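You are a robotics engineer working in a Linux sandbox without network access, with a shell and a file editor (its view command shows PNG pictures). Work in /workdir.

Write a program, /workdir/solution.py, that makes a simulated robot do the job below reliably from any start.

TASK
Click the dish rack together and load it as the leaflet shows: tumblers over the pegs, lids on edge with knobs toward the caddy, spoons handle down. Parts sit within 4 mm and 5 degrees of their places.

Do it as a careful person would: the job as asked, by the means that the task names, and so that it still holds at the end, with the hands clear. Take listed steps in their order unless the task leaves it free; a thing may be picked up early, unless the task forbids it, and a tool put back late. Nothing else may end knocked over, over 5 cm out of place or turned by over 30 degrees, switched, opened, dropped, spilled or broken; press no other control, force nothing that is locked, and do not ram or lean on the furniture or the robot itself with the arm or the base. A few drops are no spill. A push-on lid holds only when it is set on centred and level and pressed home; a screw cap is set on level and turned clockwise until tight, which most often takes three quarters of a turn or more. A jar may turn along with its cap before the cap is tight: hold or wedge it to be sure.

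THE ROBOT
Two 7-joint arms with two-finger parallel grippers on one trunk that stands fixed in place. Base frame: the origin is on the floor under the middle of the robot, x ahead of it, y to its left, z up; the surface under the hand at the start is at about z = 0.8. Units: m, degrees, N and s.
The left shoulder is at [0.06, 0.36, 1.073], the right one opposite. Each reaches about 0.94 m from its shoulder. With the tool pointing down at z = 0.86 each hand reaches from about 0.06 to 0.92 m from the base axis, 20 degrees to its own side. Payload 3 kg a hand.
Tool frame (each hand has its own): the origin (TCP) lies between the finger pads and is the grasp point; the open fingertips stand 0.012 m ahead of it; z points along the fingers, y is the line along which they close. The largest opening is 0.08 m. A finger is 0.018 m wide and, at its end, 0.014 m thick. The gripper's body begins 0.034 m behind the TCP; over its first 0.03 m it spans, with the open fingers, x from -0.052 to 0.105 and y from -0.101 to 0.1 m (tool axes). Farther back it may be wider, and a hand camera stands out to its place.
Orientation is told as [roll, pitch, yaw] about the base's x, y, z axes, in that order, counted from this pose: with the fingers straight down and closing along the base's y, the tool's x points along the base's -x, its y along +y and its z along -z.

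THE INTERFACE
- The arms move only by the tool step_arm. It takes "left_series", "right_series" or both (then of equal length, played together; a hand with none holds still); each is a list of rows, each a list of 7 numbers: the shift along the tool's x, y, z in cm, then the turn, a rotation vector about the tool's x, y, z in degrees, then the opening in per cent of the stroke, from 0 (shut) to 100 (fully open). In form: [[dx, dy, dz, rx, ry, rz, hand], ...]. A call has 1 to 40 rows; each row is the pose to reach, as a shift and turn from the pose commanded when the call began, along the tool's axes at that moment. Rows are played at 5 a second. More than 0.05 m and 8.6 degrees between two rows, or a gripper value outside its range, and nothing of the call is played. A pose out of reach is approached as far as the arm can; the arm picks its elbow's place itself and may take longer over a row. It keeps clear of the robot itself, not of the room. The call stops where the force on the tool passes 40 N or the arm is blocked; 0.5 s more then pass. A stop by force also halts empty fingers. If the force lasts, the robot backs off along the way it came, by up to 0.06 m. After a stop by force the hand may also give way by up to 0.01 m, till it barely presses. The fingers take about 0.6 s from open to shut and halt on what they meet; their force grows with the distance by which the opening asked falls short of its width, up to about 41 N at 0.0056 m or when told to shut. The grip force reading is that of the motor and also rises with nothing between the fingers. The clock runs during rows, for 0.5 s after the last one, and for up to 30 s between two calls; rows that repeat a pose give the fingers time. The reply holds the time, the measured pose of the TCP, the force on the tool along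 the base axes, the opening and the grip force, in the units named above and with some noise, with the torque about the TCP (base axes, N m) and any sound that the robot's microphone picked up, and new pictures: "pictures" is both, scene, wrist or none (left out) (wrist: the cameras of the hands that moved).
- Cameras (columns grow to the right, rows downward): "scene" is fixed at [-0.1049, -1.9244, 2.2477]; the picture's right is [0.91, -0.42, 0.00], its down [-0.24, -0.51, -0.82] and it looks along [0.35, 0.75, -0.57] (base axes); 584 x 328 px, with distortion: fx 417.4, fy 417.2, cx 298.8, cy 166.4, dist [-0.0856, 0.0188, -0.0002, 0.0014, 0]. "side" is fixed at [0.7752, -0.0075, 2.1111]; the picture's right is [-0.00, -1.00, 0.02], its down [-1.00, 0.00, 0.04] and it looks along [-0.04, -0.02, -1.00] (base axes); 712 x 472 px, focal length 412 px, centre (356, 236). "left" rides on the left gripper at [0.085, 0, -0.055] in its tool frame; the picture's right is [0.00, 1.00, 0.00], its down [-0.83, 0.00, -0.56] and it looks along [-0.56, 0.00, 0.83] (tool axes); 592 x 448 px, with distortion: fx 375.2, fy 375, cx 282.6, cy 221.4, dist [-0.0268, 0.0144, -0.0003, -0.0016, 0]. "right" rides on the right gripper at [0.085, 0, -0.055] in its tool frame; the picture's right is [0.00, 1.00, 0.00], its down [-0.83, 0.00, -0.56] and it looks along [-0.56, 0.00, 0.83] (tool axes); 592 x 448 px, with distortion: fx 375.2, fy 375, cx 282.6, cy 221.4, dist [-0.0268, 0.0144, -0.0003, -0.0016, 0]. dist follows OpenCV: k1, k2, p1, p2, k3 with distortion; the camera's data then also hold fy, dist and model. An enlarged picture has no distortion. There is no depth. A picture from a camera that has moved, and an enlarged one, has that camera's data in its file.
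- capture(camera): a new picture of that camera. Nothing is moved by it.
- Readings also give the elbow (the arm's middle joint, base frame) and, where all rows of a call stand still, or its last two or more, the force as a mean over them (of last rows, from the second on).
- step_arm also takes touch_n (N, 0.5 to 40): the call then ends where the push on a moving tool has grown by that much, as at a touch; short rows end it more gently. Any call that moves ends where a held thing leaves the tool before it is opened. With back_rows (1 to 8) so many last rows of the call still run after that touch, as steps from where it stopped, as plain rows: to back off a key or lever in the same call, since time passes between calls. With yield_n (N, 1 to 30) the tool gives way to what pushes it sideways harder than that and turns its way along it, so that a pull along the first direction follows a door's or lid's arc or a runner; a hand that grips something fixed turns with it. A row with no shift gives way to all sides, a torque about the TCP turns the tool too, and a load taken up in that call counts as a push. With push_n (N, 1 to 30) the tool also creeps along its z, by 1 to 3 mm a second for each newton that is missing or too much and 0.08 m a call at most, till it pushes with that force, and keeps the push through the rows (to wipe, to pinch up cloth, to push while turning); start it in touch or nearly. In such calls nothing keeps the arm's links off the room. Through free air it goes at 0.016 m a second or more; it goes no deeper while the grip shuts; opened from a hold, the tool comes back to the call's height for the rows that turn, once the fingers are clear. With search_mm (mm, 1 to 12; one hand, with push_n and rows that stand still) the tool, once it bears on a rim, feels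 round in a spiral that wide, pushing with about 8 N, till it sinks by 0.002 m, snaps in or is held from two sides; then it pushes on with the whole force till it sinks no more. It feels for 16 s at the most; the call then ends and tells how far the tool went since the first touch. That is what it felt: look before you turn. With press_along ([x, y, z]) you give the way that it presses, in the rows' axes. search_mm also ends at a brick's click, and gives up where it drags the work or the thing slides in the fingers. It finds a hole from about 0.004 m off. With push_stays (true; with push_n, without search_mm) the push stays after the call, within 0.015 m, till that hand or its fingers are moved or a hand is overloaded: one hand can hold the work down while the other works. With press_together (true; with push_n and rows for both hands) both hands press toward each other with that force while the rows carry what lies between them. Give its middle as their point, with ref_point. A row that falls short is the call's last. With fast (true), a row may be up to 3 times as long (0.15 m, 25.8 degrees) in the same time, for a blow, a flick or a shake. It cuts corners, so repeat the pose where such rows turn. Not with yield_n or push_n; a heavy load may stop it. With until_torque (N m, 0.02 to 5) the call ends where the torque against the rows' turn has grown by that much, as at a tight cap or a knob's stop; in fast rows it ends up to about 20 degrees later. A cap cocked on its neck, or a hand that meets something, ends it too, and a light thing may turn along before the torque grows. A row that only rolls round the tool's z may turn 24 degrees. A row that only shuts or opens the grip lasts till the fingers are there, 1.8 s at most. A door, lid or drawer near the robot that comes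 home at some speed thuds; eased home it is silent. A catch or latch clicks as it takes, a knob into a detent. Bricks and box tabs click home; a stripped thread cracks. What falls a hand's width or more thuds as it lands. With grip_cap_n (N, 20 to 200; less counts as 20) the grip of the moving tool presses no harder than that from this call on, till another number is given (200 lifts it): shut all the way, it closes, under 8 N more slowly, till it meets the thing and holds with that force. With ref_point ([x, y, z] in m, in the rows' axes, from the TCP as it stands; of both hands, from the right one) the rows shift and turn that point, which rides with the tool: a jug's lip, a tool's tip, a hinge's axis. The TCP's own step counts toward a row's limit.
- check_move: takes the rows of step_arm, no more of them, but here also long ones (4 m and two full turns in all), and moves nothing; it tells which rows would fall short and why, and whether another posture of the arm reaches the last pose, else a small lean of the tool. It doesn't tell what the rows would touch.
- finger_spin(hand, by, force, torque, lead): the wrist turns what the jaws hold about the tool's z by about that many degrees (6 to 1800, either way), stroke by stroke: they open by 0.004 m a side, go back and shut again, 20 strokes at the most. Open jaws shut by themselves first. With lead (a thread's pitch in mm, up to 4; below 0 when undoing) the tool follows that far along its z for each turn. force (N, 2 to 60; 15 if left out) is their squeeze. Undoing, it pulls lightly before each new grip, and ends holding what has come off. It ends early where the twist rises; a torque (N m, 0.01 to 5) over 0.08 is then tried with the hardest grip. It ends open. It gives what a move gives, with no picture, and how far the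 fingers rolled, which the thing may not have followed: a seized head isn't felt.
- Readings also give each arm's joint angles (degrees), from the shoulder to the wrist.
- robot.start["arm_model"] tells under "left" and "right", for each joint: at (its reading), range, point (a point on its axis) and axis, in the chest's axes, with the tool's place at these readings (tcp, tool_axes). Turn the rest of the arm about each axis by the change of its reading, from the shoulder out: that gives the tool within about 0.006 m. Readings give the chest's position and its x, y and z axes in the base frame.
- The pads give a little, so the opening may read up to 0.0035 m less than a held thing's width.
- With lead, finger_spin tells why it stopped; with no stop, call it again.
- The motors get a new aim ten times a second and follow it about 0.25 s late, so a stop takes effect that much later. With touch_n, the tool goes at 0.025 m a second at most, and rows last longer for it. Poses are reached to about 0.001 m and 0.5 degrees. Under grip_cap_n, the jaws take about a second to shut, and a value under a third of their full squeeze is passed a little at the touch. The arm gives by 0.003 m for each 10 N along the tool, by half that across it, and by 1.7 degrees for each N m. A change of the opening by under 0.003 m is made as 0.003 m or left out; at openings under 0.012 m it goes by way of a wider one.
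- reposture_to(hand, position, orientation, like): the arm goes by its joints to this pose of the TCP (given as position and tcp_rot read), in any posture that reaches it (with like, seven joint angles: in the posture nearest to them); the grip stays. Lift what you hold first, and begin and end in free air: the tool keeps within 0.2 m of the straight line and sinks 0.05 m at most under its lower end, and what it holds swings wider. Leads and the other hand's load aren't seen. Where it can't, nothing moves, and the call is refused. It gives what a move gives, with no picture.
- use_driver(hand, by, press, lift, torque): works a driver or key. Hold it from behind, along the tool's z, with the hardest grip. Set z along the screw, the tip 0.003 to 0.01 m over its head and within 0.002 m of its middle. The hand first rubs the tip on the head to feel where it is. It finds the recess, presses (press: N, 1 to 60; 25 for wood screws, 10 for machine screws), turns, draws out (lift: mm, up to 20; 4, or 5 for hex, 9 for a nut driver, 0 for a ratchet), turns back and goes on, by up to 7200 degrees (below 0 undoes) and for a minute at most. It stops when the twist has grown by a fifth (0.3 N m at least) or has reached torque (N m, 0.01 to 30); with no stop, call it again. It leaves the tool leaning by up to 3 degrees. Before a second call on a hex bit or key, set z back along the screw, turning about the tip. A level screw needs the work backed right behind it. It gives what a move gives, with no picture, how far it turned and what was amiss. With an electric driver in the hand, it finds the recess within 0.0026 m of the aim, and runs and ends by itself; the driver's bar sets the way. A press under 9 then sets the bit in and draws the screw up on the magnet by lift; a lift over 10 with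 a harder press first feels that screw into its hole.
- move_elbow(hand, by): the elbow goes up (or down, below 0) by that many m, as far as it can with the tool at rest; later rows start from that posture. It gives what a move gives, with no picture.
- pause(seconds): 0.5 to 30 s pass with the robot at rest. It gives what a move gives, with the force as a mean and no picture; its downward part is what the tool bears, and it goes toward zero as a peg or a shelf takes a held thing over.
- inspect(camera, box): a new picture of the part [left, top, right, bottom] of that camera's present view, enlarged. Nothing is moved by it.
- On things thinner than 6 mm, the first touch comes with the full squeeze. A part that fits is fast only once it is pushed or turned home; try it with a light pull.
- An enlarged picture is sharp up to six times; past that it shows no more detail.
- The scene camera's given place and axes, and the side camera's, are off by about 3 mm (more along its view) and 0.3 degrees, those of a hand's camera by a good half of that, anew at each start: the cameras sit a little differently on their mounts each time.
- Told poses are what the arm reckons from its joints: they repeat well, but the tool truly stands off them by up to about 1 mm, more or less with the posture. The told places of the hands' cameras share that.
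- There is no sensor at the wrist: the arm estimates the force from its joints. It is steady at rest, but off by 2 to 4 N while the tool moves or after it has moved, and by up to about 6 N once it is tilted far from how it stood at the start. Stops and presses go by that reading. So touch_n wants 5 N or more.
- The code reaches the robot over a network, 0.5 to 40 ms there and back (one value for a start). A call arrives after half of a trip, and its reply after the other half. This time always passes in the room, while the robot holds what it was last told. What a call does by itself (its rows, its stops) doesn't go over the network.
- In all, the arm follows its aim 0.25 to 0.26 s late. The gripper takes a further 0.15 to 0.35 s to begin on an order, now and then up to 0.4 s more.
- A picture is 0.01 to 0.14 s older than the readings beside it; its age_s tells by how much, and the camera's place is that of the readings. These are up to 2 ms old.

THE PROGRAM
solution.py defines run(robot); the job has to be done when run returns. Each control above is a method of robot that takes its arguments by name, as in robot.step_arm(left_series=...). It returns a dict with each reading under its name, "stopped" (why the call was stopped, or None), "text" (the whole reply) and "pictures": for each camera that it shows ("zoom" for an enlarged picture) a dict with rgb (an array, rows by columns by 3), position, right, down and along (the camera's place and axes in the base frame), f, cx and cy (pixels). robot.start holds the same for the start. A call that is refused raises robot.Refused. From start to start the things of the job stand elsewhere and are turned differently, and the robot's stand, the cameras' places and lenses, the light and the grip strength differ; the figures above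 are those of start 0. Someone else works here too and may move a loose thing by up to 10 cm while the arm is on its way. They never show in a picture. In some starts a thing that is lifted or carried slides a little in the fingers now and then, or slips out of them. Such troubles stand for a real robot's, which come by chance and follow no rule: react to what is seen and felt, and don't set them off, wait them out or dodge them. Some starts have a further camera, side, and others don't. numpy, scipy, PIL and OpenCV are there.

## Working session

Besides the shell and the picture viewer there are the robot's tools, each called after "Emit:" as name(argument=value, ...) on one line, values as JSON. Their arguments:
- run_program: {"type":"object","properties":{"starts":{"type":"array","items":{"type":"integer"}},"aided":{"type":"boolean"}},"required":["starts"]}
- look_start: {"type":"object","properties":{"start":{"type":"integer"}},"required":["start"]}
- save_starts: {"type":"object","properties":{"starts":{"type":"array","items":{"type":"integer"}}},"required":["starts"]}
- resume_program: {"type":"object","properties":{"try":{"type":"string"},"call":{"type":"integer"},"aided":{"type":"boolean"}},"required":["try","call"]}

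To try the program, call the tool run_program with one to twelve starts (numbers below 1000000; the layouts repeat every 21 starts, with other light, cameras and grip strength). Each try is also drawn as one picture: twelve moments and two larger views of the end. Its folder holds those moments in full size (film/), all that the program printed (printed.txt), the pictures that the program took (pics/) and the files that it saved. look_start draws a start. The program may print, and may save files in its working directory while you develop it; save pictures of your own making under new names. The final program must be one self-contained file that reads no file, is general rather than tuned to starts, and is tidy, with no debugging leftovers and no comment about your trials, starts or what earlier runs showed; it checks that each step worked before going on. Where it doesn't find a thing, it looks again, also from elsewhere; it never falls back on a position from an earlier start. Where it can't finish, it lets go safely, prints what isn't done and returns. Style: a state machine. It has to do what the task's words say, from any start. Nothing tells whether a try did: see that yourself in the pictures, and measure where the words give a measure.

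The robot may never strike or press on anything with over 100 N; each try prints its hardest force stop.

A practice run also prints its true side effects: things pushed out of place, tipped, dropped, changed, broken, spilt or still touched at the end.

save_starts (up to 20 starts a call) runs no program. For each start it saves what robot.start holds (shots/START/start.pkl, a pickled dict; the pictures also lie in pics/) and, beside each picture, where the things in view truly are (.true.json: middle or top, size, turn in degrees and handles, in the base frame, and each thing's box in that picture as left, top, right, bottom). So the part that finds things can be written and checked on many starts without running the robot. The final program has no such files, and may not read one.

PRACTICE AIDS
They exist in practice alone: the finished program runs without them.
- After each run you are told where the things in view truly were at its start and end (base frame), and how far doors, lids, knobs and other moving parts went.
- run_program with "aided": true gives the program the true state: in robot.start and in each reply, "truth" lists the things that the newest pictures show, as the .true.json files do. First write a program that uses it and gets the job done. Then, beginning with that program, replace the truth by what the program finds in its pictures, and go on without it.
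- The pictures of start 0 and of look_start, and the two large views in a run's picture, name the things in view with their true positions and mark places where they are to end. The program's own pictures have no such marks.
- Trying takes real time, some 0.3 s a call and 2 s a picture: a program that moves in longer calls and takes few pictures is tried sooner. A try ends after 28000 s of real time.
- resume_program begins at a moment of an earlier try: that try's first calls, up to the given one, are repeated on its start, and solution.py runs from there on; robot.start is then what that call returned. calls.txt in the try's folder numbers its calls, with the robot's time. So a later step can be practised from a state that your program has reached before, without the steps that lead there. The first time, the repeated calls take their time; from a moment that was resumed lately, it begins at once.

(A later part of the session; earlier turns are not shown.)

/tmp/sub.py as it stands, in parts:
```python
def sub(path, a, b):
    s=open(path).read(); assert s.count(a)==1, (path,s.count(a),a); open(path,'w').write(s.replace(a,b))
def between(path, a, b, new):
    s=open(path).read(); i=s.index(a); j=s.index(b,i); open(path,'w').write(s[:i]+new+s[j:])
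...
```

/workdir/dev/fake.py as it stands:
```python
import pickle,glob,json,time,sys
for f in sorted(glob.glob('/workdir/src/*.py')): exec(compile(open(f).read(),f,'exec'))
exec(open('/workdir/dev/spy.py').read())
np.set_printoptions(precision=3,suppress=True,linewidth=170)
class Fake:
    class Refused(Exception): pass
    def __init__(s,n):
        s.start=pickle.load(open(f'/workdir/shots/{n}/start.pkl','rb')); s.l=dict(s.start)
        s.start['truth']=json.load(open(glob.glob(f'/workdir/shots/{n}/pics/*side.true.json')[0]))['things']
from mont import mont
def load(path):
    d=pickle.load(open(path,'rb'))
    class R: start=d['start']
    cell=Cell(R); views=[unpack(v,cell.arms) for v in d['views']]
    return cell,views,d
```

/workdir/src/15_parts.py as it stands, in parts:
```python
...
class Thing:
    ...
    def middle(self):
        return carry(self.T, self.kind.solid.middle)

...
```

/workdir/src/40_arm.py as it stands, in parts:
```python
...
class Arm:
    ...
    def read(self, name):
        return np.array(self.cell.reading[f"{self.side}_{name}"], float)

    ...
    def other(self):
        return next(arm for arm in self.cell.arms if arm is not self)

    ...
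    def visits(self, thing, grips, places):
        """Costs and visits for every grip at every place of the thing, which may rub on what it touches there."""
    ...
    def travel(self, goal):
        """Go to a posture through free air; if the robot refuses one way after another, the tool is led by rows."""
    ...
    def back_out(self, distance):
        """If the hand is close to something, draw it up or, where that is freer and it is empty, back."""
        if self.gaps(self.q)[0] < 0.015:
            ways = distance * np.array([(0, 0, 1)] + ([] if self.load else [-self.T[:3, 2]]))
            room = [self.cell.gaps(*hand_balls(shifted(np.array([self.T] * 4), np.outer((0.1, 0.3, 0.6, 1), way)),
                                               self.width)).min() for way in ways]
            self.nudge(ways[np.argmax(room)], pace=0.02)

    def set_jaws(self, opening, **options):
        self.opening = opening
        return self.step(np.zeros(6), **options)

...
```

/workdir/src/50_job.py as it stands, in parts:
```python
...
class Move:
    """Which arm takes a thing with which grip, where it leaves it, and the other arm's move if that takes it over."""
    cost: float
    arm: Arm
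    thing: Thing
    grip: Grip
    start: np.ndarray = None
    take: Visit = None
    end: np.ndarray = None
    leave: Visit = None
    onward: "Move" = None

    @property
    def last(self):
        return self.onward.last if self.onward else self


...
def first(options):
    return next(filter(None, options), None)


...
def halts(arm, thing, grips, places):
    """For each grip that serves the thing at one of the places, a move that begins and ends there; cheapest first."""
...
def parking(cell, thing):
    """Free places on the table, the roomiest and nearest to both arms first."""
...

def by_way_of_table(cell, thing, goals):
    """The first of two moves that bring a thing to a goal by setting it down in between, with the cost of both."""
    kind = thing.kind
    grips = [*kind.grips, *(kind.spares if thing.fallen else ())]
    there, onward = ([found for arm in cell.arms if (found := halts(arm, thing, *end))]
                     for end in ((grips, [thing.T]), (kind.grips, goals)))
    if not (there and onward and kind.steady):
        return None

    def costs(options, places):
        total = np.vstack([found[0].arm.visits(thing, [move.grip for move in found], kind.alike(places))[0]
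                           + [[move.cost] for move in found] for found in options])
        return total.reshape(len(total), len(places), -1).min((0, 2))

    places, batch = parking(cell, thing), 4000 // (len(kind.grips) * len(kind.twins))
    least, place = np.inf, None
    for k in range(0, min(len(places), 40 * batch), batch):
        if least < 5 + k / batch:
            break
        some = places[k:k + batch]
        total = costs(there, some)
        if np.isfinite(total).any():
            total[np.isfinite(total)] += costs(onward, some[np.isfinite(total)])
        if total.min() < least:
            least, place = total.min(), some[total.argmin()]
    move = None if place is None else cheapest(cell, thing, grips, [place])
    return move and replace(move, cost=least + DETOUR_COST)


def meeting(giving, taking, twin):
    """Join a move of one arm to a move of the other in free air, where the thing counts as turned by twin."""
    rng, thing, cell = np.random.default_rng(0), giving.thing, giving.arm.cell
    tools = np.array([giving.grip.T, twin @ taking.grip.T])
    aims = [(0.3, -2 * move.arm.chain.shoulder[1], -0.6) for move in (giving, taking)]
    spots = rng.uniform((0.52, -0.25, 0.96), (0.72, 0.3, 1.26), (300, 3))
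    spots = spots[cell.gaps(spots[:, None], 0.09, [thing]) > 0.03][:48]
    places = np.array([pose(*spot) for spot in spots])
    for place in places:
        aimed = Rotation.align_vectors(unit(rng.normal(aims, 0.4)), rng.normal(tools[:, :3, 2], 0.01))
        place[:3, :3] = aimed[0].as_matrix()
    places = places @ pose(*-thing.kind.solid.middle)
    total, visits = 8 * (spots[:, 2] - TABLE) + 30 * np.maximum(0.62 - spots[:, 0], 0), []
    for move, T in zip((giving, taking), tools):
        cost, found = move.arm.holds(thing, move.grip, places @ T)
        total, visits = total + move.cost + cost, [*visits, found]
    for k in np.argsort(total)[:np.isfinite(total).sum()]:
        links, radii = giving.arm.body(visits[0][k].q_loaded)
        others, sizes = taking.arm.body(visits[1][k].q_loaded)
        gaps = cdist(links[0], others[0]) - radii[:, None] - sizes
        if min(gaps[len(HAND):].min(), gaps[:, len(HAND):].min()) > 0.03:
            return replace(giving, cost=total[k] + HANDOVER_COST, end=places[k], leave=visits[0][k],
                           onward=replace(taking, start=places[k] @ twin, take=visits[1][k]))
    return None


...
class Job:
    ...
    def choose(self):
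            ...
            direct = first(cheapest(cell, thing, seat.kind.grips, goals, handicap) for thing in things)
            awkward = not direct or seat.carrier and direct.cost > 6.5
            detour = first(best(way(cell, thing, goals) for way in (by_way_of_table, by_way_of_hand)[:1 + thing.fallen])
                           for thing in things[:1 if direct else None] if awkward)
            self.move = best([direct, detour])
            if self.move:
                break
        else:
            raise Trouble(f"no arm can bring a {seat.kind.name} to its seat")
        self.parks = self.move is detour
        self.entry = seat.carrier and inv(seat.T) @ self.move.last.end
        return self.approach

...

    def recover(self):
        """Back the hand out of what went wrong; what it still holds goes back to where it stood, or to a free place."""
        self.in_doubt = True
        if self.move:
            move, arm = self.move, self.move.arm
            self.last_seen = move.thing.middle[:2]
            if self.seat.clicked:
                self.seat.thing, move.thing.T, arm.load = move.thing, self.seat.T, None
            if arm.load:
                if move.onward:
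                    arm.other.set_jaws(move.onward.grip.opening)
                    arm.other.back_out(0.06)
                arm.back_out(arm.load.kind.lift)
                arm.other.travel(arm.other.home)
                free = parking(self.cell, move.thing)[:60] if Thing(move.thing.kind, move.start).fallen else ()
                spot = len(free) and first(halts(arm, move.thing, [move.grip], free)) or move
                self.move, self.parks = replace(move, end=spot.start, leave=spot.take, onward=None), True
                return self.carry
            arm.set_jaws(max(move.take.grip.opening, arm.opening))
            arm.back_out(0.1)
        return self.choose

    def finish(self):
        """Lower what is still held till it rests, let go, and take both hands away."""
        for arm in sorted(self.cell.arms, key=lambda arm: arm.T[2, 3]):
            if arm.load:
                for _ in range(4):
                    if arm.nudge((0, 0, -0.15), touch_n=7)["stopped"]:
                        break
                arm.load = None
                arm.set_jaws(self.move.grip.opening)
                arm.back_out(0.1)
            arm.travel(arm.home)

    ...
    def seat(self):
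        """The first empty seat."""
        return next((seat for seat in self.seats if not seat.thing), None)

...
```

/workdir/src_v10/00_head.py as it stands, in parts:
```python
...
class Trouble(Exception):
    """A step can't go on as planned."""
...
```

```bash
cd /workdir && cat dev/wrap.py dev/drop.py dev/e30.py; cat dev/sub.py; cat mk.sh
```

```text
# ================= development wrapper (not part of the final program)
import os as _os, pickle as _pickle, time as _time, zlib as _zlib, traceback as _tb
RESUME = THINGS = EXP = None
_os.makedirs('rec', exist_ok=True)
_log = open('log.txt', 'w')
def LOG(*a): _log.write(' '.join(str(x) for x in a) + '\n'); _log.flush()
def R1(v, k=1000): return '[' + ' '.join('%.1f' % (x * k) for x in v) + ']'
KINDS = {k.name: k for k in list(globals().values()) if isinstance(k, Kind)}
KINDS['mat with the leaflet behind it'] = MAT
class Spy:
    def __init__(s, robot): s._r = robot; s.start = robot.start; s.Refused = robot.Refused; s.n = 0; s.truth = []; s.t = 0
    def __getattr__(s, name):
        def f(**kw):
            try: l = getattr(s._r, name)(**kw)
            except s.Refused as e:
                LOG('  REFUSED', name, str(e)[:300]); raise
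            s.n += 1; s.t = l.get('time_s', s.t)
            if 'truth' in l and l.get('pictures'): s.truth = l['truth']
            h = kw.get('hand') or ('left' if 'left_series' in kw else 'right' if 'right_series' in kw else None)
            if h:
                extra = [x[:200] for x in l['text'].split('\n') if not x.startswith(('left_', 'right_', 'chest', 'time_s', 'pictures', 'left joints', 'right joints', 'stops so far', 'truth'))]
                LOG(f"  #{s.n} t={l['time_s']} {h[0]} {name[:4]} p={l[h+'_position']} r={l[h+'_tcp_rot']} F={l[h+'_force']} w={l[h+'_grip_width']}", *extra)
                if any('heard' in x and 'snap' not in x for x in extra): print(f'  #{s.n}', *[x[:40] for x in extra])
            return l
        return f
_look = Arm.look
def look(self):
    v = _look(self); v.n = self.cell.robot.n; v.truth = self.cell.robot.truth; v.tool = self.T; return v
Arm.look = look
def pack(v):
    d = dict(v.__dict__); d['arm'] = v.arm.side; d['tone'] = v.arm.table_tone; d['mount'] = v.arm.mount
    d['robot_depth'] = _zlib.compress(v.robot_depth.astype(np.float16).tobytes()); d['rgb'] = cv2.imencode('.png', v.rgb)[1]; return d
_fit, _seen, TAG = fit, set(), ['']
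def fit(views, guesses, others=(), exact=None, **kw):
    out = _fit(views, guesses, others, exact, **kw)
    if TAG[0] != 'survey':
        if views[0].n not in _seen:
            _seen.add(views[0].n)
            _pickle.dump(dict(views=[pack(v) for v in views], guesses=[([(t.kind.name, t.T) for t in g.things], g.slack, g.frame) for g in guesses],
                              others=[(t.kind.name, t.T) for t in others if all(t not in g.things for g in guesses)], exact=exact is not None),
                         open(f'rec/{views[0].n:04d}_{TAG[0]}_{guesses[0].things[0].kind.name.split()[-1]}.pkl', 'wb'))
        txt = []
        for g, m in zip(guesses, out):
            d = untwist(inv(g.frame) @ m.move @ g.frame); txt.append(f'{g.things[0].kind.name} {R1(d[:3])} {R1(d[3:], 57.3)} s={m.support:.2f} n={int(100*m.weakest)}')
        LOG(f'    fit@{views[0].n}', TAG[0], ' | '.join(txt))
    return out
_Scan = Scan
class Scan(_Scan):
    def __init__(s, views, *a, **k):
        _pickle.dump(dict(views=[pack(v) for v in views], guesses=[], others=[(t.kind.name, t.T) for t in a[0]], exact=False), open(f'rec/{views[0].n:04d}_survey.pkl', 'wb'))
        _Scan.__init__(s, views, *a, **k)
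class DevJob(Job):
    def note(s, *a): print(*a); LOG(*a)
    def save(s):
        c = s.cell
        _pickle.dump(dict(things=[(t.kind.name, t.T) for t in c.things], seats=[c.things.index(x.thing) if x.thing else None for x in s.seats],
                          arms=[(a.mount, a.table_tone, a.opening) for a in c.arms], start={k: v for k, v in s.start0.items() if k != 'pictures'}),
                     open(f'rec/state{c.robot.n:04d}.pkl', 'wb'))
for _name in [n for n, f in vars(Job).items() if callable(f) and n in 'survey choose approach grasp carry hand_over set_down align insert release check recover put_aside inspect finish'.split()]:
    def _wrap(name):
        def state(s):
            TAG[0] = name; LOG('STATE', name, s.seat.name if s.seat else '')
            if name == 'choose': s.save()
            t = _time.time()
            seat = s.seat
            try: nxt = getattr(Job, name)(s)
            except Trouble as e: LOG('TROUBLE', e); print(f'#{s.cell.robot.n}', s.seat.name if s.seat else '', end=' '); raise
            if name == 'survey': s.note('survey', s.surveys, 'missing', [k.name for k in SEARCH_ORDER if sum(t.kind is k for t in s.cell.things) < sum(x.kind is k for x in s.seats)]); LOG(*[f'{t.kind.name}{R1(t.middle)}{heading(t.T):.0f}' for t in s.cell.things])
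            if name == 'choose' and s.move and nxt == s.approach:
                m = s.move; s.head = f"#{s.cell.robot.n} {s.seat.name}{' HAND' if m.onward else ' PARK' if s.parks else ''} {m.arm.side[0]}{[g is m.grip for g in [*m.thing.kind.grips, *m.thing.kind.spares]].index(True)}/{m.cost:.0f}{' scoop%.0f' % apart(m.take.grip.T, m.grip.T)[1] if m.take.heave.any() else ''}"; (s.note if m.thing.fallen else LOG)(s.head, R1(m.thing.middle), R1(m.end[:3, 3]))
            if name == 'check':
                th = s.move.thing
                if seat.carrier and not s.parks:
                    d = carry(inv(seat.carrier.thing.T), th.middle) - carry(seat.offset, th.kind.solid.middle)
                    (LOG if seat.thing else s.note)(s.head, R1(d), '%.1f' % seat.miss(th)[1], '' if seat.thing else 'REJECTED')
                else: LOG(s.head, R1(th.middle[:2]), '%.0f' % heading(th.T))
            if name == 'insert' and nxt == s.align: s.note(f'#{s.cell.robot.n} jam', seat.name)
            return nxt
        state.__name__ = name
        return state
    setattr(DevJob, _name, _wrap(_name))
def run(robot):
    spy = Spy(robot); t0 = _time.time(); cv2.setNumThreads(1)
    try:
        import ctypes
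            for name in ('openblas_set_num_threads', 'openblas_set_num_threads64_', 'scipy_openblas_set_num_threads', 'scipy_openblas_set_num_threads64_'):
                if hasattr(ctypes.CDLL(lib), name): getattr(ctypes.CDLL(lib), name)(1); LOG('one thread', lib, _os.environ.get('OMP_NUM_THREADS'))
    except Exception as e: LOG('threads', e)
    if RESUME:
        d = _pickle.load(open(RESUME, 'rb')); spy.start = d['start']; spy.n = int(RESUME[-8:-4])
    job = DevJob(spy); job.start0 = spy.start
    if RESUME:
        c = job.cell; c.reading = robot.start; c.things = [Thing(KINDS[k], T) for k, T in d['things']]
        for x, k in zip(job.seats, d['seats']): x.thing = None if k is None else c.things[k]
        if not job.find(STAND): c.things.append(Thing(STAND, job.find(MAT)[0].T @ pose(0.29, 0.34)))
        for a, v in zip(c.arms, d['arms']): a.mount, a.table_tone, a.opening = v
        job.surveys = 1; first = job.survey
        def once(): del job.survey; return job.choose
        job.survey = once
    if THINGS:
        rack = [(x, x.thing) for x in job.seats if x.thing]; hold = job.find(HOLDER)
        c.things = [Thing(KINDS[k], T) for k, T in _pickle.load(open(THINGS, 'rb'))]
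        for x, old in rack: x.thing = min(job.find(old.kind), key=lambda t: norm(t.middle - old.middle))
    (EXP or DevJob.run)(job)
    print('calls', spy.n, 'sim', spy.t, 'real %.0f' % (_time.time() - t0))

# ---- practice only: let go of things in mid carry
DROPS = lambda rng: []      # seat names
STOP_AFTER = STOP_SEAT = None           # end the run after so many surveys
_carry, _survey, _choose = DevJob.carry, DevJob.survey, DevJob.choose
def carry_(s):
    if not hasattr(s, 'rng'):
        s.rng = np.random.default_rng(int(abs(s.start0['left_position'][0] * 1e4 + s.start0['right_position'][1] * 1e7)) + SEED)
        s.drops = list(DROPS(s.rng))
    if s.seat.name in s.drops and not s.in_doubt:
        s.drops.remove(s.seat.name)
        arm = s.move.arm; route = arm.route(s.move.leave.q_loaded, [])
        legs = np.array([norm(b - a) ** 0.5 for a, b in zip([arm.q] + route, route)])
        at = s.rng.uniform(0.05, 0.85) * legs.sum(); k = int(np.searchsorted(np.cumsum(legs), at)); share = 1 - (np.cumsum(legs)[k] - at) / legs[k]
        for q in route[:k]:
            T = arm.chain.forward(q)[0][0]; s.cell.call('reposture_to', hand=arm.side, position=T[:3, 3].tolist(), orientation=roll_pitch_yaw(T), like=q.tolist())
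        n = max(int(np.abs(route[k] - arm.q).max() / 8), 6); u = (1 - np.cos(np.pi * np.arange(1, n + 1) / n)) / 2
        Ts = arm.chain.forward(arm.q + u[:, None] * (route[k] - arm.q))[0]; T0 = arm.chain.forward(arm.q)[0][0]; rows = []
        for T, x in zip(Ts, u):
            d = untwist(inv(T0) @ T); rows.append([*(100 * d[:3]), *np.degrees(d[3:]), 0 if x < share else min(100, 1250 * (s.move.grip.width + 0.008))])
        rows = np.array(rows + rows[-1:] * 3).tolist()
        s.note('DROP', s.seat.name, f'leg {k + 1}/{len(route)} share {share:.2f}', R1(Ts[np.searchsorted(u, share)][:3, 3]))
        s.cell.call('step_arm', **{arm.side + '_series': rows}, fast=True, pictures='none')
        arm.nudge((0, 0, 0.05)); arm.load = None
        raise Trouble('dropped on purpose')
    return _carry(s)
carry_.__name__ = 'carry'; DevJob.carry = carry_
def choose_(s):
    if STOP_AFTER and s.surveys >= STOP_AFTER or s.seat and s.seat.name == STOP_SEAT: s.save(); return None
    return _choose(s)
choose_.__name__ = 'choose'; DevJob.choose = choose_
def survey_(s):
    nxt = _survey(s)
    return s.choose if STOP_AFTER and s.surveys >= STOP_AFTER else nxt
survey_.__name__ = 'survey'; DevJob.survey = survey_
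SEED = 0
SKIP = lambda job: ()
DevJob.seat = property(lambda s: next((x for x in s.seats if not x.thing and not (s.surveys and x.name in SKIP(s))), None))
# drops on the last stretch of the carry or while aligning
_align = DevJob.align
def align_(s):
    if not hasattr(s, 'rng2'):
        s.rng2 = np.random.default_rng(int(abs(s.start0['left_position'][0] * 1e4 + s.start0['right_position'][1] * 1e7)) + SEED)
        s.late = list(LATE(s.rng2))
    if s.seat.name in s.late:
        s.late.remove(s.seat.name)
        arm = s.move.arm; down = s.rng2.uniform(0, 0.024); side = s.rng2.normal(0, 0.003, 2)
        arm.nudge((*side, -down), pace=0.02)
        s.note('DROP', s.seat.name, 'down %.0f' % (1000 * down), R1(arm.load.middle))
        arm.set_jaws(s.move.grip.width + 0.003); arm.step(np.zeros(6), hold=3); arm.load = None
        raise Trouble('dropped on purpose')
    return _align(s)
align_.__name__ = 'align'; DevJob.align = align_
LATE = lambda rng: [f'tumbler {rng.integers(1, 7)}', *(f'lid {k}' for k in rng.choice(4, 2, replace=False) + 1), 'caddy', f'spoon {rng.integers(1, 3)}']
GIVEN_UP = []
SKIP = lambda job: GIVEN_UP
_survey2 = DevJob.survey
def survey2(s):
    nxt = _survey2(s); seat = s.seat
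    if seat:
        seat.looks = getattr(seat, 'looks', 0) + 1
        if seat.looks > 3: s.note('GIVE UP', seat.name); GIVEN_UP.append(seat.name); s.late = [x for x in s.late if x.split()[0] != seat.name.split()[0]]; return s.choose
    return nxt
survey2.__name__ = 'survey'; DevJob.survey = survey2
STOP_AFTER = 14; STOP_SEAT = 'spoon 3'; SEED = 7
def sub(path, a, b):
    s=open(path).read(); assert s.count(a)==1, (path,s.count(a),a); open(path,'w').write(s.replace(a,b))
def between(path, a, b, new):
    s=open(path).read(); i=s.index(a); j=s.index(b,i); open(path,'w').write(s[:i]+new+s[j:])
H,S,P,V,K,A,J=['/workdir/src/'+x for x in ('00_head.py','10_shapes.py','15_parts.py','20_vision.py','30_kin.py','40_arm.py','50_job.py')]
#!/bin/bash
cat src/*.py "$@" > solution.py
```

```bash
cd /workdir && python - <<'EOF'
exec(open('/workdir/dev/sub.py').read())
sub(J,'''    """Which arm takes a thing with which grip, where it leaves it, and the other arm's move if that takes it over."""
    cost: float''','''    """Which arm takes a thing with which grip, where it leaves it, and the other arm's move if that takes it over.

    That onward move begins aloft.
    """
    cost: float''')
sub(J,'''    onward: "Move" = None
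''','''    onward: "Move" = None
    aloft: bool = False
''')
sub(J,'''onward=replace(taking, start=places[k] @ twin, take=visits[1][k]))''','''onward=replace(taking, start=places[k] @ twin, take=visits[1][k], aloft=True))''')
between(J,'''    def recover(self):''','''    def finish(self):''','''    def recover(self):
        """Back the hand out of what went wrong; what it still holds is put down or, failing that, tried again."""
        self.in_doubt = True
        if self.move:
            move, arm = self.move, self.move.arm
            self.last_seen = move.thing.middle[:2]
            if self.seat.clicked:
                self.seat.thing, move.thing.T, arm.load = move.thing, self.seat.T, None
            if arm.load:
                if move.onward:
                    arm.other.set_jaws(move.onward.grip.opening)
                    arm.other.back_out(0.06)
                arm.back_out(arm.load.kind.lift)
                arm.other.travel(arm.other.home)
                if spot := refuge(self.cell, move):
                    self.move, self.parks = replace(move, end=spot.start, leave=spot.take, onward=None), True
                self.in_doubt, self.jams = bool(spot), 0
                return self.carry
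            arm.set_jaws(max(move.take.grip.opening, arm.opening))
            arm.back_out(0.1)
        return self.choose

''')
sub(J,'''def by_way_of_table(cell, thing, goals):''','''def refuge(cell, move):
    """A move that begins where the load of this one can be put: back where it stood or, if it lay, at a free place."""
    kind = move.thing.kind
    free = parking(cell, move.thing)[:60] if kind.steady and Thing(kind, move.start).fallen else ()
    return len(free) and first(halts(move.arm, move.thing, [move.grip], free)) or (None if move.aloft else move)


def by_way_of_table(cell, thing, goals):''')
sub(J,'''        else:
            raise Trouble(f"no arm can bring a {seat.kind.name} to its seat")
''','''        else:
            for thing in (thing for thing in loose if thing.fallen):
                self.last_seen = thing.middle[:2]
                cell.things.remove(thing)
            raise Trouble(f"no arm can bring a {seat.kind.name} to its seat")
''')
EOF
awk 'length>120{print FILENAME": "FNR}' src/*.py; cat /tmp/r0.txt /tmp/r1.txt | sort | cut -c1-220 | tail -n +12
```

```text
032_start11:1 end panel 2 52s seat=0.09 <0.94/1214* 0.55/1211 0.56/1213>  panel [792.4 -276.1 840.2] z[0.6 -0.7 -0.3];
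032_start1:1 end panel 2 62s seat=0.09 <0.83/1377* 0.50/1371 0.50/1374>  panel [764.6 -124.0 865.0] z[1.0 0.0 -0.0];
```

```bash
cd /workdir && ./mk.sh && python -c "import ast;ast.parse(open('solution.py').read())" && time OMP_NUM_THREADS=1 python dev/sim.py 3 2>&1 | tail -n 8; free -m
```

```text
3 137s 375 142 bas:r5/1@0.76,-0.10,180 h7:1 end:l7/2 h23:2 end:r4/1 h32:2 tum:r4/3 h28:3 tum:r5/2 h24:2 tum:r0/3 h24:3 tum:r2/3 h16:2 tum:r0/1 h24:3 tum:r7/2 h24:4 bas:l3/2 h25:2 lid:r1/3 h34:3 lid:r2/2 h35:3 lid:r1/4 h31:4 lid:r3/4 h33:3 cadP:l0/4@0.66,0.22,-120 h17:1 cad:r11/2 h46:4 spo:r0/7 h37:3 spo:r0/6 h37:2 spo:r0/6 h39:3 spo:r0/6 h38:3 spo:r0/7 h38:3
               total        used        free      shared  buff/cache   available
Mem:            3984         968        2473          13         804        3015
Swap:              0           0           0
real	2m19.689s
user	1m28.375s
sys	0m0.978s
```

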